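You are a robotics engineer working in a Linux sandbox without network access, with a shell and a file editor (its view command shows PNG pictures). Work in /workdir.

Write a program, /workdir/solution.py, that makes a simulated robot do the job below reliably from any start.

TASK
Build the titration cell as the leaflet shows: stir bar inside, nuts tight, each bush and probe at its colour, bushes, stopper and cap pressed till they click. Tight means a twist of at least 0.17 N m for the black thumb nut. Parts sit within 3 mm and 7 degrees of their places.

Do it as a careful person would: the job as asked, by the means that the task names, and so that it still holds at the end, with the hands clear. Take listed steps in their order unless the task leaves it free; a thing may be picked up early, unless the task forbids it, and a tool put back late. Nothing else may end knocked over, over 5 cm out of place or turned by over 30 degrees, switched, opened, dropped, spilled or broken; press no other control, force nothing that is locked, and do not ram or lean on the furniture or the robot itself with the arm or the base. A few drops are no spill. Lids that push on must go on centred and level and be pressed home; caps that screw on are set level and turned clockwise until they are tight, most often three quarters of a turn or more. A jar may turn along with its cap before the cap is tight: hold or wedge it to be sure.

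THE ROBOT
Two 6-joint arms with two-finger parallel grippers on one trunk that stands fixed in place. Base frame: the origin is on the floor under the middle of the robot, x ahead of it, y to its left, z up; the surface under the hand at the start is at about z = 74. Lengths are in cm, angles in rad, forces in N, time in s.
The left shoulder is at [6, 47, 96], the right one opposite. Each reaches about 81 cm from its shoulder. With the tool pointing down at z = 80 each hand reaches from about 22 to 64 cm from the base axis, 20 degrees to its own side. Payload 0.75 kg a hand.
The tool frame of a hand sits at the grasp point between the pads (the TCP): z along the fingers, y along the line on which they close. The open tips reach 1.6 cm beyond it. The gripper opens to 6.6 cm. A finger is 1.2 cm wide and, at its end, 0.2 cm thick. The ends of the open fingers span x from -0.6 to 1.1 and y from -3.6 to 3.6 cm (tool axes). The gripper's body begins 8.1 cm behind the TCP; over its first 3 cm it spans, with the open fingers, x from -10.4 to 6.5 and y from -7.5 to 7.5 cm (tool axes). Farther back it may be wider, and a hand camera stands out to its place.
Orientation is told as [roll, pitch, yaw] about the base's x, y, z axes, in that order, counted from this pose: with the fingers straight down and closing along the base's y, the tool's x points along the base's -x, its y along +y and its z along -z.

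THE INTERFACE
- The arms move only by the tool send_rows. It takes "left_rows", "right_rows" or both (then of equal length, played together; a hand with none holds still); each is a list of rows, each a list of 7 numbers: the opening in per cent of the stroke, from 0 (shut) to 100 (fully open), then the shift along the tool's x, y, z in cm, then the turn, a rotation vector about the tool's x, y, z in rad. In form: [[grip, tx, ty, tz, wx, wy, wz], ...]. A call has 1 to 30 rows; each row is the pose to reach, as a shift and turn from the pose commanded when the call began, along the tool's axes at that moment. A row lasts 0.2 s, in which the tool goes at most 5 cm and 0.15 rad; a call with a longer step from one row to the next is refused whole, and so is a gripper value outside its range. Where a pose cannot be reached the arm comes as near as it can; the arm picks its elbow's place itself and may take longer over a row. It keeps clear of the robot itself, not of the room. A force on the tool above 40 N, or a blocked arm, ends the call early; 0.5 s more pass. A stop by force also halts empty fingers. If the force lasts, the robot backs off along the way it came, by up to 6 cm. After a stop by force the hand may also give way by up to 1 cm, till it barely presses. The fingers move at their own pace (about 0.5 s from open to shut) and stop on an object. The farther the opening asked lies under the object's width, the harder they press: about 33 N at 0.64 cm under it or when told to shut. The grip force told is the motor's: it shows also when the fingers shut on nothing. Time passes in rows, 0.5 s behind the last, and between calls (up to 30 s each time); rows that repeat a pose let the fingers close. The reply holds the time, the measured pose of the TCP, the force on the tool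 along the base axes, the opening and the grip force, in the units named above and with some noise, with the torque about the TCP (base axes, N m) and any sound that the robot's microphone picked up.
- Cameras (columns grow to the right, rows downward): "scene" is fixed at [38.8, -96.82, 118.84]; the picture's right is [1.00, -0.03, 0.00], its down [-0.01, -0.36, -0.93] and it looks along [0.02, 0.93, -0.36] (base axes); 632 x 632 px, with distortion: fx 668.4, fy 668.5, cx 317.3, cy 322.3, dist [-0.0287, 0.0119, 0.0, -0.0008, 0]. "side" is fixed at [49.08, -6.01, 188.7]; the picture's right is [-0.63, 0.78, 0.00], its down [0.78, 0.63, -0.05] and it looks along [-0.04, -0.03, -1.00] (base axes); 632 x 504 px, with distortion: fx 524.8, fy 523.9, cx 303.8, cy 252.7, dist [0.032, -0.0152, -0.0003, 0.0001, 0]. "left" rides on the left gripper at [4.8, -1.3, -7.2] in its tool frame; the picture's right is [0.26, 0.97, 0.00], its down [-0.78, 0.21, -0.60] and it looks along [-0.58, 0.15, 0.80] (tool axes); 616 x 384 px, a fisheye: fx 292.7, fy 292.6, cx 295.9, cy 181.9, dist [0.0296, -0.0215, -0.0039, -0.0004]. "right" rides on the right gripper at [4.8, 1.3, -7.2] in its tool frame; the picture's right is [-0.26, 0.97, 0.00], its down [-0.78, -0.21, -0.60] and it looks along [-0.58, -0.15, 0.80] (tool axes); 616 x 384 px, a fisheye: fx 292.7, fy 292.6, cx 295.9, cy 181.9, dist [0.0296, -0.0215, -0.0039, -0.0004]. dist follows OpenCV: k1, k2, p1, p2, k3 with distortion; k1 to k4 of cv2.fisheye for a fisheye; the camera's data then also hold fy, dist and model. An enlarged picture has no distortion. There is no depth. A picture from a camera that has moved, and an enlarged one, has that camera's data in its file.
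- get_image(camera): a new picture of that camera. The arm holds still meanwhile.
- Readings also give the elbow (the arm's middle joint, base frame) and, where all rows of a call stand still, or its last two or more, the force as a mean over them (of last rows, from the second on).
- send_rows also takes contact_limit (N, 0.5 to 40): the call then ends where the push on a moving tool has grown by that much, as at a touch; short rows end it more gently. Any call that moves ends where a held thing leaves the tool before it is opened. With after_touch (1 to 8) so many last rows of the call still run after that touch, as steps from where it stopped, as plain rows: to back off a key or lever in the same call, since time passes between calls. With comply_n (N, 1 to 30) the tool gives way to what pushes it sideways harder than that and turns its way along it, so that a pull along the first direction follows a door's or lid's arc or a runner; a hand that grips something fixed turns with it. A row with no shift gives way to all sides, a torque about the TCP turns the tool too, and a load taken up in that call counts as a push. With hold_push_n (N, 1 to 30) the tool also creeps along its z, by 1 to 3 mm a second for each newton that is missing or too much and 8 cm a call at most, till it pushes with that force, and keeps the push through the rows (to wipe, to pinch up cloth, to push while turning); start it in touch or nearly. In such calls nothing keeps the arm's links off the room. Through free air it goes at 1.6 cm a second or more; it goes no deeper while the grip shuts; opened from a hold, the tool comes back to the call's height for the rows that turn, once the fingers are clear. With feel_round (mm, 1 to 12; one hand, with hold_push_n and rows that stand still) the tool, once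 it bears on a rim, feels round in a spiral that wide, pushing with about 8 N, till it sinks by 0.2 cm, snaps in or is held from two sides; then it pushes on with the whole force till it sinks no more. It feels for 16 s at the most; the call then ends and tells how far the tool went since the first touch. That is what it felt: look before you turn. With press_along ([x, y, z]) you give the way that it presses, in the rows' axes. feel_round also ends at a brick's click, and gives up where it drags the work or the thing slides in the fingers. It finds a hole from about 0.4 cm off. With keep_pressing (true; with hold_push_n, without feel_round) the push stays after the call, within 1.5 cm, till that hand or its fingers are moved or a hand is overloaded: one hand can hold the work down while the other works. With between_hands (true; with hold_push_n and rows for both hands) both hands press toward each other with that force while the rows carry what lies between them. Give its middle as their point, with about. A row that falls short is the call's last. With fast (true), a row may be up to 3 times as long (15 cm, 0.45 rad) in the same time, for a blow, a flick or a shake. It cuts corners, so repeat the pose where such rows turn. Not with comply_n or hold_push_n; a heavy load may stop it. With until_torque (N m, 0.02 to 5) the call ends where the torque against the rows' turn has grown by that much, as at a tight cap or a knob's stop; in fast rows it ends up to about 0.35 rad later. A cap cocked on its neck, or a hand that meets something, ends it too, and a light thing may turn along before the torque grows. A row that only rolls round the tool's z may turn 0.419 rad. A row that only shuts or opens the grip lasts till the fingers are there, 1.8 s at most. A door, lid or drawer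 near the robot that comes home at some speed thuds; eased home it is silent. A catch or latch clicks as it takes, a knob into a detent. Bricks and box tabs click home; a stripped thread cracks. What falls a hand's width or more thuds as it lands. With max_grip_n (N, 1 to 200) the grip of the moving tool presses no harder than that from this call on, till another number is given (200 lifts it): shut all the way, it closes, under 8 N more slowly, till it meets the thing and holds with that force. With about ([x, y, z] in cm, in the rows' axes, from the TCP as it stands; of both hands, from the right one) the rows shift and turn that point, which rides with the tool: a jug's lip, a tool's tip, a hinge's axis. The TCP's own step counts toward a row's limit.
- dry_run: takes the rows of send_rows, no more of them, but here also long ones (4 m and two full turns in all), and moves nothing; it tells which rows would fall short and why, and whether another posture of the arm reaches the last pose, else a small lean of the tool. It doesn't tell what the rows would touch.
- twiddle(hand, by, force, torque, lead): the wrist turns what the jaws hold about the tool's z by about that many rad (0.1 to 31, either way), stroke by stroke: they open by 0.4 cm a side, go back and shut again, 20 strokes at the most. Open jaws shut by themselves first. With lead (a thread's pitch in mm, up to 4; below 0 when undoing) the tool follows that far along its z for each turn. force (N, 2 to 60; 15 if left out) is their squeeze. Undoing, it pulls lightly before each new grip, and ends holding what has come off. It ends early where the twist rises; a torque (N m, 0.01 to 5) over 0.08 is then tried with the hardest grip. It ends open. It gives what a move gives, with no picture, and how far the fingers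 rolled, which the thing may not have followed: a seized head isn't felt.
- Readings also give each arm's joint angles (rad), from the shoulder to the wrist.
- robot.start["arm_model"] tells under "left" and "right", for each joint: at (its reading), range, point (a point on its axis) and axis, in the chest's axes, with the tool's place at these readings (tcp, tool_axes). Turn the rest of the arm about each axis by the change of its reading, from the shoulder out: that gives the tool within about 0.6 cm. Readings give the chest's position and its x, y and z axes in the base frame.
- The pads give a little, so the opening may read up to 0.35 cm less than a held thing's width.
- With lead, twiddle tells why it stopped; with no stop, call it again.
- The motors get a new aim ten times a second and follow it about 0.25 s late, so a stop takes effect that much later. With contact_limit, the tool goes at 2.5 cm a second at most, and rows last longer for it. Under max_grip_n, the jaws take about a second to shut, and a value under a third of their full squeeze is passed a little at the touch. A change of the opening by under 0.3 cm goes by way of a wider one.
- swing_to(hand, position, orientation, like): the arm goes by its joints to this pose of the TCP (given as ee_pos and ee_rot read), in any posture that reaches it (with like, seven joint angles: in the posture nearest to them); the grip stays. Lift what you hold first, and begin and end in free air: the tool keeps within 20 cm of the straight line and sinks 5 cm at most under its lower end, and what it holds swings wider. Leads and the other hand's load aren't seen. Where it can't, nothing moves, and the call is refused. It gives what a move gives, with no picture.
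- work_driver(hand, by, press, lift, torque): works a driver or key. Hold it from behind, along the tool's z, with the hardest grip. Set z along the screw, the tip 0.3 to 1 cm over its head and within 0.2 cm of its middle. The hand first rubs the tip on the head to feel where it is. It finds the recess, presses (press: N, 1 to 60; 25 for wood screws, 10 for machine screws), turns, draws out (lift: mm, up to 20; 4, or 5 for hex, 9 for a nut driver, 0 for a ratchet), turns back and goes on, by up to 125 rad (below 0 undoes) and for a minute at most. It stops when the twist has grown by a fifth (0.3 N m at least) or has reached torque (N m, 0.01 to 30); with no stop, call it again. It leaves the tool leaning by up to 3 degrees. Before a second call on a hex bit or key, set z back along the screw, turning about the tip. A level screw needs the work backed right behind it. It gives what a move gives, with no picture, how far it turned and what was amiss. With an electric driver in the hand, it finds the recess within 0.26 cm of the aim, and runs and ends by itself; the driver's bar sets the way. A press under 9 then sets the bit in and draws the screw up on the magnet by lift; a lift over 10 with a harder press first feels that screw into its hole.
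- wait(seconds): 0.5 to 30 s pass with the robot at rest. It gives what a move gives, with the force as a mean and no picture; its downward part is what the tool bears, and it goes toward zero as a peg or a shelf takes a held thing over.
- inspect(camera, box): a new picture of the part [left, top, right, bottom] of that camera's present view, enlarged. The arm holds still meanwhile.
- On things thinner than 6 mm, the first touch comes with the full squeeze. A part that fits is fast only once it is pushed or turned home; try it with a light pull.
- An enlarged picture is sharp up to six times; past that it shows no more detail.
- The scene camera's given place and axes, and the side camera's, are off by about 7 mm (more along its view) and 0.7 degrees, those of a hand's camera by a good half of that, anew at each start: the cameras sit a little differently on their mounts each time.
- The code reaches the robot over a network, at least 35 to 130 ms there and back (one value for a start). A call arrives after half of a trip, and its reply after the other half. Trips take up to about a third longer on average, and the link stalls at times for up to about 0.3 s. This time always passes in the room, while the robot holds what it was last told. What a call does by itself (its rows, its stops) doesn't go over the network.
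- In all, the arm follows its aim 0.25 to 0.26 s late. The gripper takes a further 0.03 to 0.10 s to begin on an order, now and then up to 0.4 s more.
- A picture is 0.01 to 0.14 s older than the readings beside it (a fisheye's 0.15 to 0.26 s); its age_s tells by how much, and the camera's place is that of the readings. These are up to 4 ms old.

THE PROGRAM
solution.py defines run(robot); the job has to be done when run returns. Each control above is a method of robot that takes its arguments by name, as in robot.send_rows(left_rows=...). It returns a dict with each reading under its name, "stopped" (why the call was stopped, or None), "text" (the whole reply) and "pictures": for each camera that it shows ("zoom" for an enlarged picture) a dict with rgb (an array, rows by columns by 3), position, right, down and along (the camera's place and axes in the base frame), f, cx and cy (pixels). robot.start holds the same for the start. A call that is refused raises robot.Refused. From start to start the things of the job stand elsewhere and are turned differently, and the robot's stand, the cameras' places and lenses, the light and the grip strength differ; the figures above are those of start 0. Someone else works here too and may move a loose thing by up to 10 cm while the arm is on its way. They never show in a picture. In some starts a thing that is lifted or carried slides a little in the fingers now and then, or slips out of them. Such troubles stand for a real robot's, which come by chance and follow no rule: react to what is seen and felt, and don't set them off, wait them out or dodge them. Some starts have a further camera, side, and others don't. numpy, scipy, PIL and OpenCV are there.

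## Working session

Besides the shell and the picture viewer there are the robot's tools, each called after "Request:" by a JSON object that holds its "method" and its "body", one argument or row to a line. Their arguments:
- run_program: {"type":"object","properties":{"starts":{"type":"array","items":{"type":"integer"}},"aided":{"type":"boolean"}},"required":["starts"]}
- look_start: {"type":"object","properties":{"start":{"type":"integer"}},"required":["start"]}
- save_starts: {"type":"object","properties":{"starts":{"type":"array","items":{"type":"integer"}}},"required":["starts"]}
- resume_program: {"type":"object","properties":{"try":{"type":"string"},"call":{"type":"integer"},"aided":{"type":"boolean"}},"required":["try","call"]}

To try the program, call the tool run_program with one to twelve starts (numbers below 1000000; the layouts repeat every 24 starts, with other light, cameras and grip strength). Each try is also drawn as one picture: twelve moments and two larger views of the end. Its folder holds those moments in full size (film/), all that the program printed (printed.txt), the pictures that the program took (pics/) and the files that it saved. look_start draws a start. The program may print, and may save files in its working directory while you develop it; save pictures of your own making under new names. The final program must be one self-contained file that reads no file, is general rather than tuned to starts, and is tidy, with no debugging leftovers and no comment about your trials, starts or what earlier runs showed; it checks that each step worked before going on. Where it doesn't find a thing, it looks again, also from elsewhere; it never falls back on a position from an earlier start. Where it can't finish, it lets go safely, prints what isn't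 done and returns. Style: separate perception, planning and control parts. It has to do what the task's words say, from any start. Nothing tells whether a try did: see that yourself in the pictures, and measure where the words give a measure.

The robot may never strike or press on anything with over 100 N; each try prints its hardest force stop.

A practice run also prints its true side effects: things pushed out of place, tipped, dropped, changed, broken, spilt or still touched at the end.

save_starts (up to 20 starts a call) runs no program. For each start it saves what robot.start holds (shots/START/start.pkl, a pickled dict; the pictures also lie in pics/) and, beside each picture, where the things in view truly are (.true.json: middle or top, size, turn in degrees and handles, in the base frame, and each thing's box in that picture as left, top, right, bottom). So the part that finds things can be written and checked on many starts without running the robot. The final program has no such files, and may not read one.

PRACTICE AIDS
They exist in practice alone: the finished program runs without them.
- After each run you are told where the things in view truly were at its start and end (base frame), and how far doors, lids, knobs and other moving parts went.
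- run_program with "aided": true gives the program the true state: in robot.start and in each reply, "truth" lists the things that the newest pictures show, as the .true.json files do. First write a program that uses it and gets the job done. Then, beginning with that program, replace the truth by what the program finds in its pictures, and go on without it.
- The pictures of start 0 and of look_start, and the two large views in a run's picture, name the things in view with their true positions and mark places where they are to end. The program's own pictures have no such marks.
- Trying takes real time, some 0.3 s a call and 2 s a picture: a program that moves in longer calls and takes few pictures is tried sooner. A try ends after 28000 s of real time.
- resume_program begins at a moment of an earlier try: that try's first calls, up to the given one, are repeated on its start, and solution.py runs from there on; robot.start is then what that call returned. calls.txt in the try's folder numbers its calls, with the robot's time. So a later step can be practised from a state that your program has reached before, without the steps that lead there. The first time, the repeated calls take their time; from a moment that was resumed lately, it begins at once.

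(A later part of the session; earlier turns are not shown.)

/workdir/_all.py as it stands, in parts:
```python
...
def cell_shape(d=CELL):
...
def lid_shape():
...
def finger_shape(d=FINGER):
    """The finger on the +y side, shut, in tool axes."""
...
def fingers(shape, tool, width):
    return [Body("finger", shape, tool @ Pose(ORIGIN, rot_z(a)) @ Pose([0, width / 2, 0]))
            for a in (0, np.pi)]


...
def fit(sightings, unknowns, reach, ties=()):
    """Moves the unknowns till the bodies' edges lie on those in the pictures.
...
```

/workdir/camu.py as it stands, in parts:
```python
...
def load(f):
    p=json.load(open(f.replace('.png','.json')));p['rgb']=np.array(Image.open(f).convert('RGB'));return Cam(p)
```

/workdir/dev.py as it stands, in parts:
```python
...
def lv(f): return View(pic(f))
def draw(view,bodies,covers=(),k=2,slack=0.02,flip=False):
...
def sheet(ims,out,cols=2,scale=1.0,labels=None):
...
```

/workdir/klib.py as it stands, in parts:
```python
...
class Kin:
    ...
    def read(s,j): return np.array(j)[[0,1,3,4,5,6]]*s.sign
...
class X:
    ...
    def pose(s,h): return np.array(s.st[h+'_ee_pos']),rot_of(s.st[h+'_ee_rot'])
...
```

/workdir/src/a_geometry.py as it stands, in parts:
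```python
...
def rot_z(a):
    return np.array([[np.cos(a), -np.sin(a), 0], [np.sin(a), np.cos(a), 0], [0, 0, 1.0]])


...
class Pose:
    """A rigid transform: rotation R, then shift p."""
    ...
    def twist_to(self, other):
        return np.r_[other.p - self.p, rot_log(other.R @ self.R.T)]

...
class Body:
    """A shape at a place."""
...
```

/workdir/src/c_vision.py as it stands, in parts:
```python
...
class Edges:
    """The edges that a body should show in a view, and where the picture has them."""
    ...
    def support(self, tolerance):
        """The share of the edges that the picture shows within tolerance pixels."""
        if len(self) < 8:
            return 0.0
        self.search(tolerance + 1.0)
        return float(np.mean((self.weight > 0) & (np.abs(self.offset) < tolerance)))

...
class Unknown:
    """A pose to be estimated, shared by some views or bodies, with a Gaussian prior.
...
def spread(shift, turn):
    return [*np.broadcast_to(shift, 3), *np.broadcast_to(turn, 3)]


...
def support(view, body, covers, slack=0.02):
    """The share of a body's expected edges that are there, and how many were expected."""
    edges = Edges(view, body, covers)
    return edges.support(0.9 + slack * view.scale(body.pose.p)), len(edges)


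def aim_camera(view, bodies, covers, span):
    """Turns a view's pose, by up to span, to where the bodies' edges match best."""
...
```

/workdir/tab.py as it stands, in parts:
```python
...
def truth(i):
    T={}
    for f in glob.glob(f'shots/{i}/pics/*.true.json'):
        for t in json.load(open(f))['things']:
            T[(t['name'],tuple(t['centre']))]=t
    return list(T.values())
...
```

```bash
cd /workdir; cat klib.py; echo ------; cat solution.py | tail -n 90; echo -----; cat t2.py
```

```text
import numpy as np, time, pickle
from scipy.spatial.transform import Rotation as Rot
R0=np.diag([-1.,1,-1])
def rot_of(rpy): return Rot.from_euler('xyz',rpy).as_matrix()@R0
def rpy_of(R): return Rot.from_matrix(R@R0.T).as_euler('xyz')
def Rz(a): c,s=np.cos(a),np.sin(a);return np.array([[c,-s,0],[s,c,0],[0,0,1.]])
def Ry(a): c,s=np.cos(a),np.sin(a);return np.array([[c,0,s],[0,1,0],[-s,0,c]])
def toolR(az,lean): return Rz(az)@Ry(-lean)@R0
def logR(R): return Rot.from_matrix(R).as_rotvec()
def expR(w): return Rot.from_rotvec(w).as_matrix()
class Kin:
    def __init__(s,start,h):
        s.sh=np.array(start['arm_model'][h]['point'][1])+start['chest position']
        s.sign=np.array([-1,1,1,-1,1,-1.]) if h=='left' else np.ones(6)
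    def frames(s,q):
        R1=Rz(q[0]);R2=R1@Ry(q[1]);R3=R2@Ry(q[2]);R4=R3@Rz(q[3]);R5=R4@Ry(q[4]);R6=R5@Rz(q[5])
        e=s.sh+R2@[5.955,0,30];w=e+R3@[0,0,30];t=w+R6@[0,0,19.975]
        return [s.sh,s.sh,e,w,w,w],[R1[:,2],R2[:,1],R3[:,1],R4[:,2],R5[:,1],R6[:,2]],t,R6
    def fk(s,q): return s.frames(q)[2:]
    def jac(s,q):
        P,A,t,R=s.frames(q)
        return np.array([[*np.cross(a,t-p),*a] for p,a in zip(P,A)]).T
    def ik(s,p,R,near=None):
        w=p-R[:,2]*19.975-s.sh;q0=np.arctan2(w[1],w[0]);r=np.hypot(w[0],w[1]);d=np.hypot(r,w[2])
        L1=np.hypot(5.955,30);off=np.arctan2(5.955,30)
        c=(d*d-L1*L1-900)/(60*L1)
        if abs(c)>1: return None
        b=np.arccos(c);q1=np.arctan2(r,w[2])-np.arctan2(30*np.sin(b),L1+30*c)-off;q2=b+off
        M=(Rz(q0)@Ry(q1+q2)).T@R
        q4=np.arccos(np.clip(M[2,2],-1,1));q3=np.arctan2(M[1,2],M[0,2]);q5=np.arctan2(M[2,1],-M[2,0])
        wrap=lambda a:(a+np.pi)%(2*np.pi)-np.pi
        A=np.array([q0,q1,q2,q3,q4,q5]);B=np.array([q0,q1,q2,wrap(q3+np.pi),-q4,wrap(q5+np.pi)])
        if near is None: near=np.zeros(6)
        return min((A,B),key=lambda q:np.abs(q-near)[3:].sum())
    def read(s,j): return np.array(j)[[0,1,3,4,5,6]]*s.sign
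    def like(s,q): q=q*s.sign;return [float(x) for x in (q[0],q[1],0,*q[2:])]
class X:
    def __init__(s,robot):
        s.r=robot; s.st=dict(robot.start); s.grip={'left':100,'right':100}; s.log=[]
        s.kin={h:Kin(robot.start,h) for h in ('left','right')}
        s.cmd={h:s.pose(h) for h in ('left','right')}
        s.n=0
    def upd(s,r,tag=''):
        s.n+=1
        for k,v in r.items():
            if k!='pictures': s.st[k]=v
        s.log.append((s.n,tag,{k:v for k,v in s.st.items() if k not in('pictures','arm_model')},dict(s.cmd),{c:{k:v for k,v in p.items() if k!='rgb'} for c,p in r.get('pictures',{}).items()}))
        return r
    def pose(s,h): return np.array(s.st[h+'_ee_pos']),rot_of(s.st[h+'_ee_rot'])
    def q(s,h): return s.kin[h].read(s.st[h+'_joint angles'])
    def send(s,h,poses,grip=None,tag='rows',**kw):
        if grip is not None: s.grip[h]=grip
        p0,Ra=s.cmd[h]
        rows=[[float(x) for x in (s.grip[h],*(Ra.T@(p-p0)),*logR(Ra.T@R))] for p,R in poses]
        r=s.r.send_rows(**{h+'_rows':rows},**kw);s.cmd[h]=poses[-1]
        return s.upd(r,tag)
    def go(s,h,p,R=None,step=3,hold=0,**kw):
        p0,Ra=s.cmd[h];p=np.array(p,float)
        if R is None: R=Ra
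        w=logR(Ra.T@R);n=max(1,int(np.ceil(max(np.linalg.norm(p-p0)/step,np.linalg.norm(w)/0.12))))
        return s.send(h,[(p0+(p-p0)*k/n,Ra@expR(w*k/n)) for k in range(1,n+1)]+[(p,R)]*hold,**kw)
    def swing(s,h,p,R):
        p=np.array(p,float);q=s.kin[h].ik(p,R)
        r=s.r.swing_to(hand=h,position=[float(v) for v in p],orientation=[float(v) for v in rpy_of(R)],like=s.kin[h].like(q));s.cmd[h]=(p,R)
        return s.upd(r,'swing')
    def pic(s,h,tag='pic'): return s.upd(s.r.get_image(camera=h),tag)
    def show(s,h,tag=''):
        print(s.n,tag,'t',s.st['time'],s.st[h+'_ee_pos'],s.st[h+'_ee_rot'],'F',s.st[h+'_ft_force'],s.st[h+'_wrist_torque'],'w',s.st[h+'_gripper_width'],s.st[h+'_gripper_force'],s.st['stopped'])
    def save(s): pickle.dump(s.log,open('log.pkl','wb'))
------
    def jac(s,q):
        P,A,t,R=s.frames(q)
        return np.array([[*np.cross(a,t-p),*a] for p,a in zip(P,A)]).T
    def ik(s,p,R,near=None):
        w=p-R[:,2]*19.975-s.sh;q0=np.arctan2(w[1],w[0]);r=np.hypot(w[0],w[1]);d=np.hypot(r,w[2])
        L1=np.hypot(5.955,30);off=np.arctan2(5.955,30)
        c=(d*d-L1*L1-900)/(60*L1)
        if abs(c)>1: return None
        b=np.arccos(c);q1=np.arctan2(r,w[2])-np.arctan2(30*np.sin(b),L1+30*c)-off;q2=b+off
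        M=(Rz(q0)@Ry(q1+q2)).T@R
        q4=np.arccos(np.clip(M[2,2],-1,1));q3=np.arctan2(M[1,2],M[0,2]);q5=np.arctan2(M[2,1],-M[2,0])
        wrap=lambda a:(a+np.pi)%(2*np.pi)-np.pi
        A=np.array([q0,q1,q2,q3,q4,q5]);B=np.array([q0,q1,q2,wrap(q3+np.pi),-q4,wrap(q5+np.pi)])
        if near is None: near=np.zeros(6)
        return min((A,B),key=lambda q:np.abs(q-near)[3:].sum())
    def read(s,j): return np.array(j)[[0,1,3,4,5,6]]*s.sign
    def like(s,q): q=q*s.sign;return [float(x) for x in (q[0],q[1],0,*q[2:])]
class X:
    def __init__(s,robot):
        s.r=robot; s.st=dict(robot.start); s.grip={'left':100,'right':100}; s.log=[]
        s.kin={h:Kin(robot.start,h) for h in ('left','right')}
        s.cmd={h:s.pose(h) for h in ('left','right')}
        s.n=0
    def upd(s,r,tag=''):
        s.n+=1
        for k,v in r.items():
            if k!='pictures': s.st[k]=v
        s.log.append((s.n,tag,{k:v for k,v in s.st.items() if k not in('pictures','arm_model')},dict(s.cmd),{c:{k:v for k,v in p.items() if k!='rgb'} for c,p in r.get('pictures',{}).items()}))
        return r
    def pose(s,h): return np.array(s.st[h+'_ee_pos']),rot_of(s.st[h+'_ee_rot'])
    def q(s,h): return s.kin[h].read(s.st[h+'_joint angles'])
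    def send(s,h,poses,grip=None,tag='rows',**kw):
        if grip is not None: s.grip[h]=grip
        p0,Ra=s.cmd[h]
        rows=[[float(x) for x in (s.grip[h],*(Ra.T@(p-p0)),*logR(Ra.T@R))] for p,R in poses]
        r=s.r.send_rows(**{h+'_rows':rows},**kw);s.cmd[h]=poses[-1]
        return s.upd(r,tag)
    def go(s,h,p,R=None,step=3,hold=0,**kw):
        p0,Ra=s.cmd[h];p=np.array(p,float)
        if R is None: R=Ra
        w=logR(Ra.T@R);n=max(1,int(np.ceil(max(np.linalg.norm(p-p0)/step,np.linalg.norm(w)/0.12))))
        return s.send(h,[(p0+(p-p0)*k/n,Ra@expR(w*k/n)) for k in range(1,n+1)]+[(p,R)]*hold,**kw)
    def swing(s,h,p,R):
        p=np.array(p,float);q=s.kin[h].ik(p,R)
        r=s.r.swing_to(hand=h,position=[float(v) for v in p],orientation=[float(v) for v in rpy_of(R)],like=s.kin[h].like(q));s.cmd[h]=(p,R)
        return s.upd(r,'swing')
    def pic(s,h,tag='pic'): return s.upd(s.r.get_image(camera=h),tag)
    def show(s,h,tag=''):
        print(s.n,tag,'t',s.st['time'],s.st[h+'_ee_pos'],s.st[h+'_ee_rot'],'F',s.st[h+'_ft_force'],s.st[h+'_wrist_torque'],'w',s.st[h+'_gripper_width'],s.st[h+'_gripper_force'],s.st['stopped'])
    def save(s): pickle.dump(s.log,open('log.pkl','wb'))
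def run(robot):
    x=X(robot);t0=time.time()
    T={t['name']:np.array(t['centre']) for t in robot.start['truth']}
    lid=T['cell lid']
    cells={(54.6,26.5):(47.4,-0.3),(62.3,26.3):(53,-5.7)}
    key=min([((54.6,26.5),(47.4,-0.3)),((62,27),(57.5,-5)),((63,16),(54,-5.3)),((68,24),(58.5,0.3))],key=lambda k:np.hypot(*(lid[:2]-k[0])))
    cell=np.array([*key[1],88.])
    rng=np.random.default_rng(1)
    x.go('right',x.cmd['right'][0]+[0,0,3]);x.swing('right',[35,-35,102],toolR(0.3,0))
    for h,sg in (('left',1),('right',-1)):
        K=x.kin[h];n=0
        while n<16:
            tgt=cell if (h=='right' or n>=8) else np.array([*lid[:2],80])
            lean=rng.uniform(0,0.85);a0=np.arctan2(*(tgt-K.sh)[1::-1]);az=a0+rng.uniform(-0.7,0.7)
            R=toolR(az,lean);view=R@[-0.35,0,0.93]
            p=tgt-[0,0,4]-view*rng.uniform(10,22)-R@[4.8,0,-7.2]
            p=p+rng.uniform(-2,2,3)
            q=K.ik(p,R)
            if q is None or q[2]<0.5 or q[1]>1.15 or p[2]<(90 if tgt is cell else 84) or abs(q[4])<0.25 or np.abs(q[[3,5]]).max()>2.5: continue
            try:
                if n==8: x.go(h,x.cmd[h][0]+[-3,0,8])
                x.swing(h,p,R)
            except robot.Refused as e:
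                print('refused',e);n+=0.5;continue
            n+=1
            x.upd(robot.wait(seconds=0.5),'wait');x.pic(h,'view')
        # fine steps
        tgt=cell;a0=np.arctan2(*(tgt-K.sh)[1::-1]);R=toolR(a0,0.6);p=tgt+[0,0,4]
        while True:
            q=K.ik(p,R)
            if q is not None and q[2]>0.6: break
            p=p-Rz(a0)[:,0]
        x.swing(h,p,R);x.pic(h,'fine')
        for k in range(24):
            dq=rng.normal(size=6)*[0.004,0.004,0.006,0.01,0.01,0.01]
            x.send(h,[K.fk(q+dq)],tag='step');x.upd(robot.wait(seconds=0.5),'wait')
            if k%2==0: x.pic(h,'fine')
        x.go(h,p+[-8,8*sg,8]);x.swing(h,[32,35*sg,102],toolR(-0.3*sg,0))
    print(time.time()-t0)
    x.save()
-----
from bundle import *
R0=np.diag([-1.,1,-1])
def toolpose(s,h): return Pose(s[h+'_ee_pos'],Rotation.from_euler('xyz',s[h+'_ee_rot']).as_matrix()@R0)
items=[];sh=finger_shape();show=[]
def add(v,tool,w,sp):
    fs=fingers(sh,tool,w)
    for f in fs: f.name='*f'
    aim_camera(v,fs,[],0.06 if v.model else 0.02) if not v.model else None
    u=Unknown(v,sp);sight=[(v,f,[(g,0.0) for g in fs]) for f in fs]
    fit(sight,[u],0.6);items.append((sight,[u]));show.append((v,fs,tool))
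for i in range(0,24,2):
    s=pickle.load(open(f'shots/{i}/start.pkl','rb'))
    for h in ('left','right'):
        add(View(s['pictures'][h]),toolpose(s,h),6.6,spread(0.35,0.007))
L=pickle.load(open('runs/004_start0/log.pkl','rb'))
P='runs/004_start0/pics/'
T1=toolpose({'r_ee_pos':[34.93,-29.97,89.95],'r_ee_rot':[-0.002,0.003,0.002]},'r');T2=toolpose({'r_ee_pos':[34.86,-30.02,89.71],'r_ee_rot':[0.009,0.003,1.571]},'r')
for f,T,w in (('012',T1,6.6),('015',T2,6.6),('019',T2,1.63)):
    v=lv(P+f+'_zoom.png');fs=fingers(sh,T,w)
    for b in fs:b.name='*f'
    aim_camera(v,fs,[],0.02)
    u=Unknown(fs,spread(1,0.07));sight=[(v,b,[(g,0.0) for g in fs]) for b in fs];fit(sight,[u],0.5);items.append((sight,[u]));show.append((v,fs,T))
d=refine(finger_shape,FINGER,['tx','ty','bx','bi','bo','gap'],items,6)
for (v,fs,T) in show[:24]:
    print((T.inverse()@v.pose).p-(T.inverse()@v.told).p,np.degrees(T.R.T@v.told.twist_to(v.pose)[3:]),[round(support(v,f,[(g,0) for g in fs])[0],2) for f in fs])
sheet([draw(v,fs,[(g,0) for g in fs],k=1.4) for v,fs,T in show[:2]+show[-3:-1]],'v/a.png',2)
```

View /workdir/start0/pics/000_scene.png

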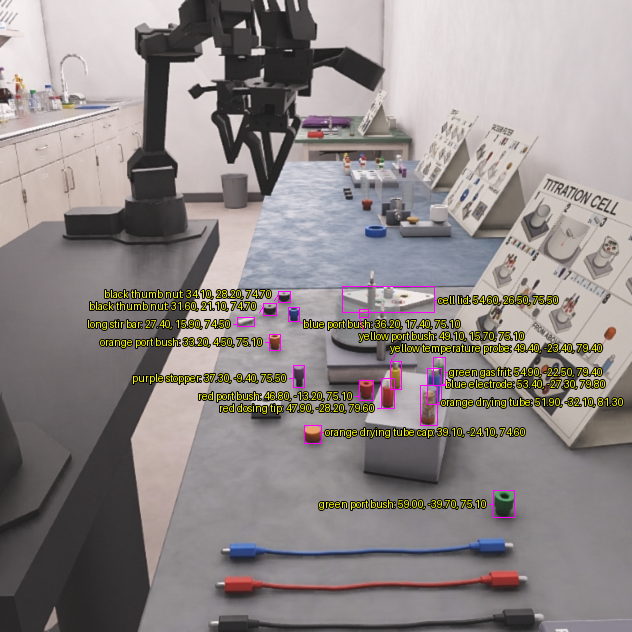

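```bash
cd /workdir; ls runs/003_start4/pics runs/004_start0/pics | tr '\n' ' '; ls v; cat t1.py an1.py tab.py mont.py; cat shots/0/pics/000_scene.true.json | head -c 1800
```

```text
runs/003_start4/pics: 000_left.json 000_left.png 000_right.json 000_right.png 000_scene.json 000_scene.png 000_side.json 000_side.png 001_zoom.json 001_zoom.png 002_zoom.json 002_zoom.png 003_zoom.json 003_zoom.png 004_zoom.json 004_zoom.png 005_zoom.json 005_zoom.png 006_zoom.json 006_zoom.png 007_zoom.json 007_zoom.png 008_zoom.json 008_zoom.png 009_zoom.json 009_zoom.png  runs/004_start0/pics: 000_left.json 000_left.png 000_right.json 000_right.png 000_scene.json 000_scene.png 000_side.json 000_side.png 003_zoom.json 003_zoom.png 004_zoom.json 004_zoom.png 005_zoom.json 005_zoom.png 006_zoom.json 006_zoom.png 007_zoom.json 007_zoom.png 008_zoom.json 008_zoom.png 011_zoom.json 011_zoom.png 012_zoom.json 012_zoom.png 014_zoom.json 014_zoom.png 015_zoom.json 015_zoom.png 016_right.json 016_right.png 019_zoom.json 019_zoom.png 020_right.json 020_right.png 022_right.json 022_right.png 023_zoom.json 023_zoom.png 027_right.json 027_right.png a.png
b.png
m_left0.png
m_left1.png
m_right0.png
m_right1.png
m_scene0.png
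m_scene1.png
m_side0.png
m_side1.png
top0.png
top1.png
from dev import *
import time
cs=cell_shape();ls=lid_shape()
ims=[]
for f,c in (('runs/003_start4/pics/006_zoom.png',(53,-5.7)),('runs/004_start0/pics/006_zoom.png',(47.4,-0.3)),('runs/004_start0/pics/003_zoom.png',(47.4,-0.3))):
    v=lv(f);b=Body('cell',cs,Pose([*c,74]))
    t=time.time();aim_camera(v,[b],[],0.025);print(time.time()-t)
    u=Unknown(b,spread(2,0.02));fit([(v,b,[])],[u],0.6);print(time.time()-t,b.pose.p,np.degrees(rot_log(b.pose.R)),support(v,b,[]))
    ims.append(draw(v,[b],k=1.5))
v=lv('runs/003_start4/pics/008_zoom.png');b=Body('lid',ls,Pose([62.3,26.3,74],rot_z(np.radians(-16+90))))
aim_camera(v,[b],[],0.025);u=Unknown(b,spread(2,0.02));fit([(v,b,[])],[u],0.6);ims.append(draw(v,[b],k=1.5))
sheet(ims,'v/a.png',2)
from klib import *
import sys
np.set_printoptions(precision=1,suppress=True,linewidth=220)
for st in (0,5):
  L=pickle.load(open(f'runs/006_start{st}/log.pkl','rb'));S=pickle.load(open(f'shots/{st}/start.pkl','rb'))
  for h in ('left','right'):
    K=Kin(S,h);D=[];prev=None
    for i,(n,tag,s,cmd,pics) in enumerate(L):
        if tag=='step' and not np.allclose(cmd[h][0],L[i-1][3][h][0]):
            def st_(s):
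                qr=K.read(s[h+'_joint angles']);q=K.ik(np.array(s[h+'_ee_pos']),rot_of(s[h+'_ee_rot']),qr)
                F=np.r_[s[h+'_ft_force'],np.array(s[h+'_wrist_torque'])*100]
                return qr,q,K.jac(q).T@F/100
            qr0,q0,_=st_(L[i-1][2]);qr,q,tau=st_(s);qr2,q2,tau2=st_(L[i+1][2])
            qc=K.ik(*cmd[h],q)
            D.append(np.r_[qc-qr2,tau2])
            if st==0 and h=='right': print('want',(qc-qr0)*1e3,'left',(qc-qr)*1e3,'creep',(qr2-qr)*1e3,'ikdiff',(q-qr)*1e3,'tau',tau2)
    D=np.array(D)
    for j in range(6):
        a,b=np.polyfit(D[:,j],D[:,6+j],1);print(st,h,j,'kp %.0f off %.2f res %.2f'%(a,b,np.std(D[:,6+j]-a*D[:,j]-b)),'band mrad %.1f %.1f'%(D[:,j].min()*1e3,D[:,j].max()*1e3))
import pickle,json,numpy as np,glob
short={'long stir bar':'bar','cell lid':'lid','blue electrode':'Pb','yellow temperature probe':'Py','red dosing tip':'Pr','green gas frit':'Pg','orange drying tube':'Po','black thumb nut':'nut','blue port bush':'Bb','yellow port bush':'By','red port bush':'Br','green port bush':'Bg','orange port bush':'Bo','orange drying tube cap':'cap','purple stopper':'stop'}
def truth(i):
    T={}
    for f in glob.glob(f'shots/{i}/pics/*.true.json'):
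        for t in json.load(open(f))['things']:
            T[(t['name'],tuple(t['centre']))]=t
    return list(T.values())
if __name__=='__main__':
  for i in range(24):
    s=pickle.load(open(f'shots/{i}/start.pkl','rb'))
    am=s['arm_model']
    L=np.array(am['left']['point'][1])+s['chest position'];R=np.array(am['right']['point'][1])+s['chest position']
    T=truth(i)
    print(i,'L',L,'R',R,'n',len(T),'z',T[0]['foot_top_z'][0], s['left_ee_pos'],s['right_ee_pos'], list(s['pictures']))
    print('   ',' '.join(f"{short.get(t['name'],t['name'])}({t['centre'][0]:.0f},{t['centre'][1]:.0f}|{np.hypot(*(np.array(t['centre'])-L)[:2]):.0f},{np.hypot(*(np.array(t['centre'])-R)[:2]):.0f})" for t in sorted(T,key=lambda t:short.get(t['name'],''))))
import sys
from PIL import Image, ImageDraw
def mont(files,out,cols=3,scale=1.0,label=True):
    ims=[Image.open(f).convert('RGB') for f in files]
    W=max(i.size[0] for i in ims);H=max(i.size[1] for i in ims)
    rows=(len(ims)+cols-1)//cols
    M=Image.new('RGB',(W*cols,H*rows))
    d=ImageDraw.Draw(M)
    for k,im in enumerate(ims):
        M.paste(im,((k%cols)*W,(k//cols)*H))
        if label: d.text(((k%cols)*W+4,(k//cols)*H+4),files[k].split('/')[-1],fill=(255,0,255))
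    if scale!=1: M=M.resize((int(W*cols*scale),int(H*rows*scale)),Image.LANCZOS)
    M.save(out)
if __name__=='__main__':
    mont(sys.argv[4:],sys.argv[1],int(sys.argv[2]),float(sys.argv[3]))
{"time_s": 0.0, "things": [{"name": "long stir bar", "centre": [27.4, 15.9, 74.5], "size": [3.4, 0.9, 0.9], "yaw": 41.0, "tilt": 0, "foot_top_z": [74.0, 74.9], "box": [237, 317, 254, 326]}, {"name": "cell lid", "centre": [54.6, 26.5, 75.5], "size": [18.2, 10.8, 3.0], "yaw": -7.0, "tilt": 0, "foot_top_z": [74.0, 77.0], "box": [342, 286, 434, 312]}, {"name": "blue electrode", "centre": [53.4, -27.3, 79.8], "size": [1.5, 1.5, 10.4], "yaw": -107.0, "tilt": 0, "foot_top_z": [74.6, 85.0], "box": [427, 368, 441, 404]}, {"name": "yellow temperature probe", "centre": [49.4, -23.4, 79.4], "size": [1.4, 1.4, 9.6], "yaw": -107.0, "tilt": 0, "foot_top_z": [74.6, 84.2], "box": [390, 361, 401, 389]}, {"name": "red dosing tip", "centre": [47.9, -28.2, 79.6], "size": [1.4, 1.4, 9.2], "yaw": -107.0, "tilt": 0, "foot_top_z": [75.0, 84.2], "box": [381, 378, 394, 408]}, {"name": "green gas frit", "centre": [54.9, -22.5, 79.4], "size": [1.4, 1.4, 9.6], "yaw": -107.0, "tilt": 0, "foot_top_z": [74.6, 84.2], "box": [433, 357, 445, 385]}, {"name": "orange drying tube", "centre": [51.9, -32.1, 81.3], "size": [1.6, 1.6, 7.4], "yaw": -107.0, "tilt": 0, "foot_top_z": [77.6, 85.0], "box": [420, 385, 437, 425]}, {"name": "black thumb nut", "centre": [34.1, 28.2, 74.7], "size": [2.5, 2.5, 1.5], "yaw": -102.0, "tilt": 0, "foot_top_z": [74.0, 75.5], "box": [278, 291, 290, 302]}, {"name": "black thumb nut", "centre": [31.6, 21.1, 74.7], "size": [2.5, 2.5, 1.5], "yaw": 143.0, "tilt": 0, "foot_top_z": [74.0, 75.5], "box": [263, 303, 276, 315]}, {"name": "blue port bush", "centre": [36.2, 17.4, 75.1], "size": [2.0, 1.9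, 2.2], "yaw": -122.0, "tilt": 0, "foot_top_z": [74.0, 76.2], "box": [288, 307, 299, 321]}, {"name": "yellow port bush", "centre": [49.1, 15.7, 75.1], "size": [2.0, 1.9, 2.2], "yaw": -141.0, "t
```

```bash
cd /workdir; python mont.py v/a.png 3 0.8 runs/004_start0/pics/00{3,4,5,6,7,8}_zoom.png; python mont.py v/b.png 3 0.8 $(ls runs/006_start0/pics/0*_left.png | sed -n '2,13p')
```

```text
(no output)
```

View /workdir/v/a.png

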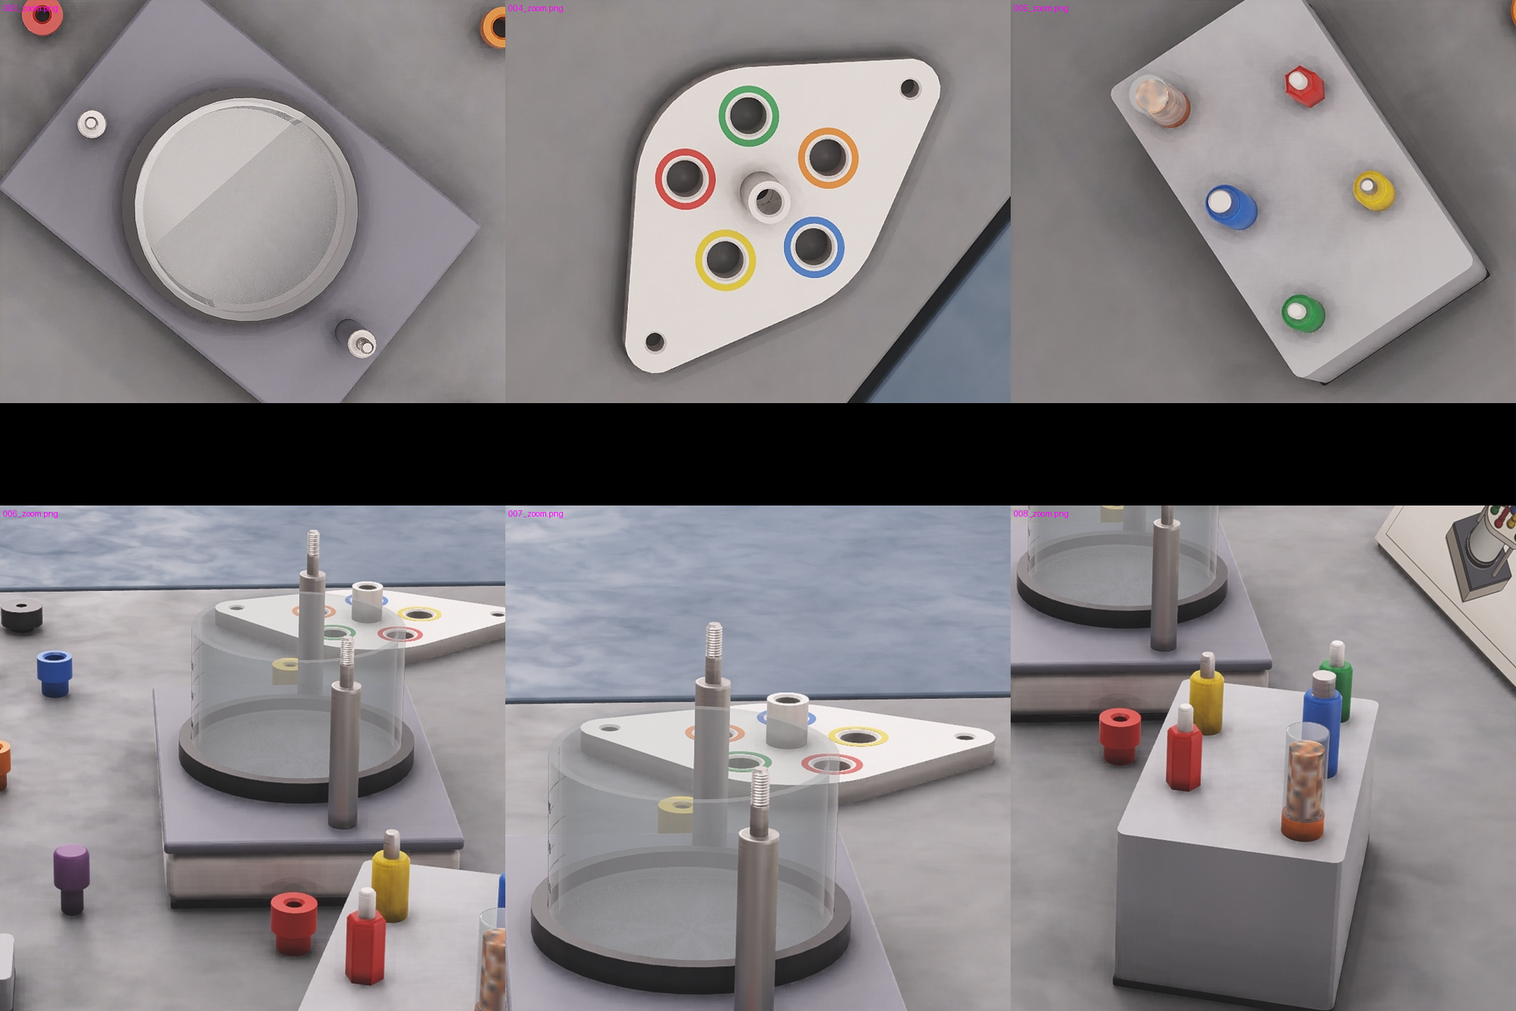

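View /workdir/v/b.png

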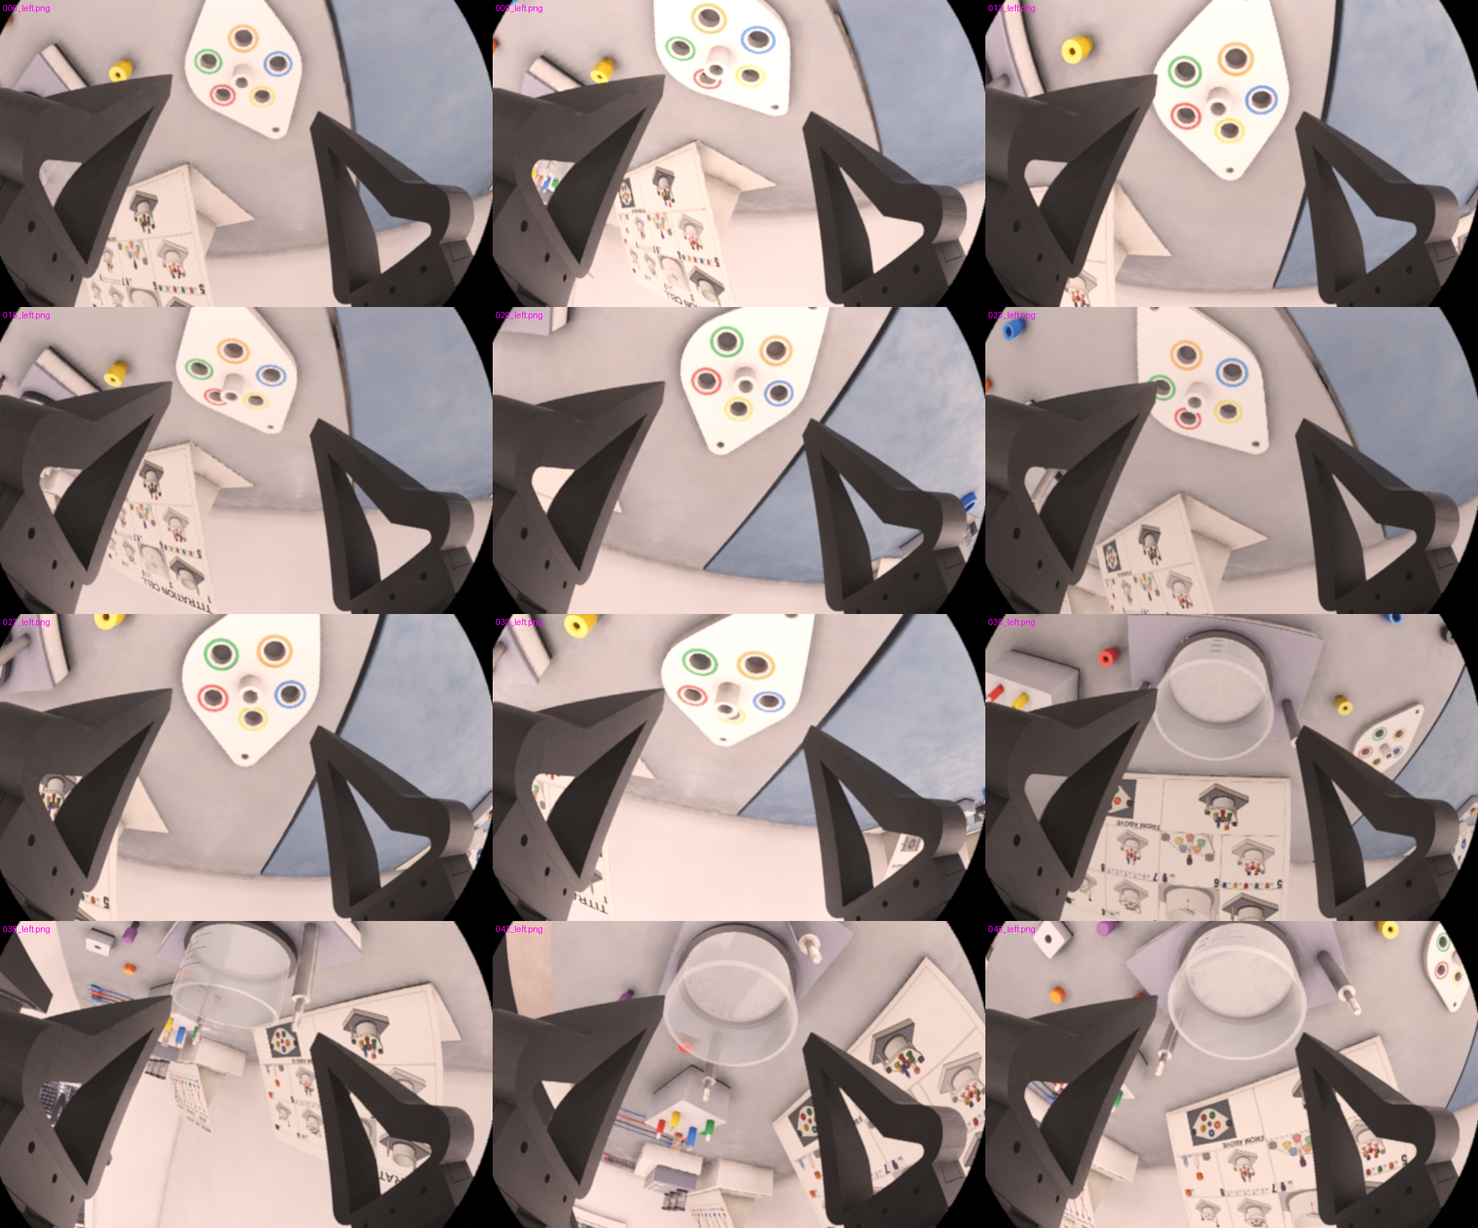

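```bash
cd /workdir; cat > t3.py <<'EOF'
from bundle import *
import klib,time
R0=np.diag([-1.,1,-1])
def toolpose(s,h): return Pose(s[h+'_ee_pos'],Rotation.from_euler('xyz',s[h+'_ee_rot']).as_matrix()@R0)
cs=cell_shape();ls=lid_shape();fsh=finger_shape()
cells={0:(47.4,-0.3),1:(57.5,-5),2:(54,-5.3),5:(58.5,0.3)}
out={}
for st in (0,1,2,5):
    L=pickle.load(open(f'runs/006_start{st}/log.pkl','rb'))
    t=[t for t in L[0][2]['truth'] if t['name']=='cell lid']
    import tab
    t=[t for t in tab.truth(st) if t['name']=='cell lid'][0]
    best=None
    lid=Body('lid',ls,Pose([*t['centre'][:2],74],rot_z(np.radians(t['yaw']+90))))
    cell=Body('*cell',cs,Pose([*cells[st],74]))
    ims=[];rec=[]
    for n,tag,s,cmd,pics in L:
        if tag not in('view','fine'): continue
        h=list(pics)[0];v=lv(f'runs/006_start{st}/pics/{n:03d}_{h}.png');T=toolpose(s,h)
        cov=[(f,0.35) for f in fingers(fsh,T,6.6)]
        bodies=[b for b in (lid,cell) if len(Edges(v,b,cov))>60]
        aim_camera(v,bodies,cov,0.12)
        u=Unknown(v,spread(1.5,0.08),prior=v.told)
        sight=[(v,b,cov) for b in bodies]
        fit(sight,[u],1.0);fit(sight,[u],0.4)
        sup=[support(v,b,cov) for b in bodies]
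        rec.append((n,tag,h,v.pose.p,v.pose.R,[b.name for b in bodies],sup))
        if tag=='view':
            tw=v.told.twist_to(v.pose)
            if st==0: print(n,h,tw[:3],np.degrees(T.R.T@tw[3:]),[(b.name,round(a,2),m) for b,(a,m) in zip(bodies,sup)])
            ims.append(draw(v,bodies,cov,k=1))
    out[st]=rec
    sheet(ims[4:28:2],f'v/c{st}.png',3,0.85)
pickle.dump(out,open('t3.pkl','wb'))
EOF
time python t3.py
```

```text
Traceback (most recent call last):
  File "/workdir/t3.py", line 19, in <module>
    h=list(pics)[0];v=lv(f'runs/006_start{st}/pics/{n:03d}_{h}.png');T=toolpose(s,h)
                      ~~^^^^^^^^^^^^^^^^^^^^^^^^^^^^^^^^^^^^^^^^^^^^
  File "/workdir/dev.py", line 11, in lv
    def lv(f): return View(pic(f))
                           ~~~^^^
  File "/workdir/dev.py", line 10, in pic
    p=json.load(open(f.replace('.png','.json')));p['rgb']=np.array(Image.open(f).convert('RGB'));return p
                ~~~~^^^^^^^^^^^^^^^^^^^^^^^^^^^
FileNotFoundError: [Errno 2] No such file or directory: 'runs/006_start0/pics/005_left.json'

real	0m1.571s
user	0m1.277s
sys	0m0.181s
```

View /workdir/v/c0.png

```text
The path /workdir/v/c0.png does not exist. Please provide a valid path.
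```

```bash
cd /workdir; head -12 runs/006_start0/calls.txt; ls runs/006_start0/pics | head -20; python -c "
import pickle
L=pickle.load(open('runs/006_start0/log.pkl','rb'));print([(n,t) for n,t,*_ in L[:12]])"; cat runs/006_start0/printed.txt | head
```

```text
1 0.9 s send_rows
2 2.3 s swing_to
3 4.2 s swing_to
4 5.4 s wait
5 5.5 s get_image
6 6.8 s swing_to
7 8.0 s wait
8 8.1 s get_image
9 9.7 s swing_to
10 10.8 s wait
11 10.9 s get_image
12 12.5 s swing_to
000_left.json
000_left.png
000_right.json
000_right.png
000_scene.json
000_scene.png
000_side.json
000_side.png
006_left.json
006_left.png
009_left.json
009_left.png
013_left.json
013_left.png
016_left.json
016_left.png
020_left.json
020_left.png
023_left.json
023_left.png
[(1, 'rows'), (2, 'swing'), (3, 'swing'), (4, 'wait'), (5, 'view'), (6, 'swing'), (7, 'wait'), (8, 'view'), (9, 'swing'), (10, 'wait'), (11, 'view'), (12, 'swing')]
315.82358598709106
```

```bash
cd /workdir; python - <<'EOF'
s=open('t3.py').read()
s=s.replace("ims=[];rec=[]","ims=[];rec=[];files=iter(sorted(f for f in glob.glob(f'runs/006_start{st}/pics/*.png') if '/000_' not in f))")
s=s.replace("v=lv(f'runs/006_start{st}/pics/{n:03d}_{h}.png')","f=next(files);assert h in f;v=lv(f)")
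s=s.replace("rec.append((n,tag,h,","rec.append((n,f,tag,h,")
s=s.replace("cov=[(f,0.35) for f in","cov=[(g,0.35) for g in")
open('t3.py','w').write(s)
EOF
time python t3.py
```

```text
5 left [ 0.01 -0.3   0.33] [ 0.92 -1.54 -2.43] [('lid', 0.95, 270)]
8 left [-0.02 -0.17  0.4 ] [ 0.09 -1.62 -2.65] [('lid', 0.97, 252)]
11 left [ 0.22 -0.36  0.32] [ 1.41 -0.98 -2.35] [('lid', 0.98, 262)]
14 left [ 0.07 -0.16  0.43] [ 0.09 -1.41 -2.81] [('lid', 0.97, 263)]
17 left [ 0.36 -0.22  0.4 ] [ 1.55 -0.28 -2.44] [('lid', 0.99, 268)]
20 left [-0.06 -0.3   0.34] [ 0.54 -1.75 -2.38] [('lid', 0.95, 467)]
23 left [ 0.24 -0.3   0.38] [ 1.36 -0.71 -2.56] [('lid', 0.97, 261)]
26 left [ 0.21 -0.25  0.42] [ 0.7  -0.47 -3.17] [('lid', 0.98, 257)]
30 left [-0.31 -0.38  0.99] [ 1.63  0.89 -0.91] [('lid', 0.62, 485), ('*cell', 0.65, 336)]
33 left [0.03 0.16 0.82] [ 1.2  -1.14 -2.96] [('*cell', 0.53, 411)]
36 left [-0.97 -0.59  0.85] [ 0.53 -1.07 -2.45] [('*cell', 0.77, 404)]
39 left [-0.69 -0.61  0.76] [ 1.31 -0.6  -1.62] [('lid', 0.87, 141), ('*cell', 0.64, 374)]
42 left [-0.92 -0.44  0.69] [ 0.6  -1.69 -2.51] [('*cell', 0.77, 403)]
45 left [-0.55 -0.53  0.83] [ 1.55 -0.24 -1.37] [('lid', 0.78, 339), ('*cell', 0.65, 454)]
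48 left [-0.59 -0.11  0.79] [ 0.57 -1.82 -2.73] [('*cell', 0.6, 374)]
51 left [-0.93 -0.15  1.05] [-0.72 -1.19 -2.82] [('*cell', 0.76, 395)]
118 right [-1.13 -0.32 -0.31] [-3.12 -2.51  6.23] [('lid', 0.66, 333), ('*cell', 0.37, 427)]
121 right [-1.29 -1.22  0.68] [-1.88  1.6   7.35] [('*cell', 0.57, 315)]
124 right [-0.82 -1.84  0.64] [ 0.78 -3.46  6.53] [('lid', 0.38, 258), ('*cell', 0.81, 411)]
127 right [-1.41 -1.75  0.59] [ 0.3  -2.15  8.25] [('lid', 0.49, 349), ('*cell', 0.66, 428)]
130 right [-0.65 -0.18  0.01] [-4.11 -0.44  4.18] [('lid', 0.45, 73), ('*cell', 0.4, 426)]
133 right [-0.59  0.09 -0.12] [-0.1   0.56  8.44] [('lid', 0.65, 321), ('*cell', 0.37, 342)]
136 right [ 0.08  0.04 -0.85] [-3.56 -2.94  6.68] [('lid', 0.54, 256), ('*cell', 0.38, 408)]
139 right [-1.1  -0.26 -0.3 ] [ 0.64 -1.95  8.34] [('lid', 0.53, 455), ('*cell', 0.47, 443)]
143 right [-0.29 -0.2  -0.06] [-3.33 -2.21  4.  ] [('lid', 0.21, 263), ('*cell', 0.44, 386)]
146 right [-0.09  0.44 -0.08] [-2.54 -1.52  5.92] [('lid', 0.22, 263), ('*cell', 0.32, 459)]
149 right [-0.21 -0.47 -0.35] [-3.49  2.15  5.93] [('lid', 0.87, 340), ('*cell', 0.27, 394)]
152 right [ 0.99 -0.79 -0.01] [-4.63 -0.77  3.57] [('lid', 0.48, 252), ('*cell', 0.19, 466)]
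155 right [-0.43 -0.03 -0.69] [-0.63  1.14  7.89] [('lid', 0.67, 259), ('*cell', 0.39, 390)]
158 right [-0.44 -0.68  0.39] [-2.81  4.02  5.37] [('*cell', 0.37, 441)]
161 right [-1.08 -1.8   0.57] [ 0.35 -2.9   7.36] [('lid', 0.38, 252), ('*cell', 0.78, 429)]
164 right [-1.25 -0.23 -0.19] [-2.97 -1.97  5.59] [('lid', 0.62, 177), ('*cell', 0.42, 389)]
real	3m41.156s
user	3m40.814s
sys	0m5.003s
```

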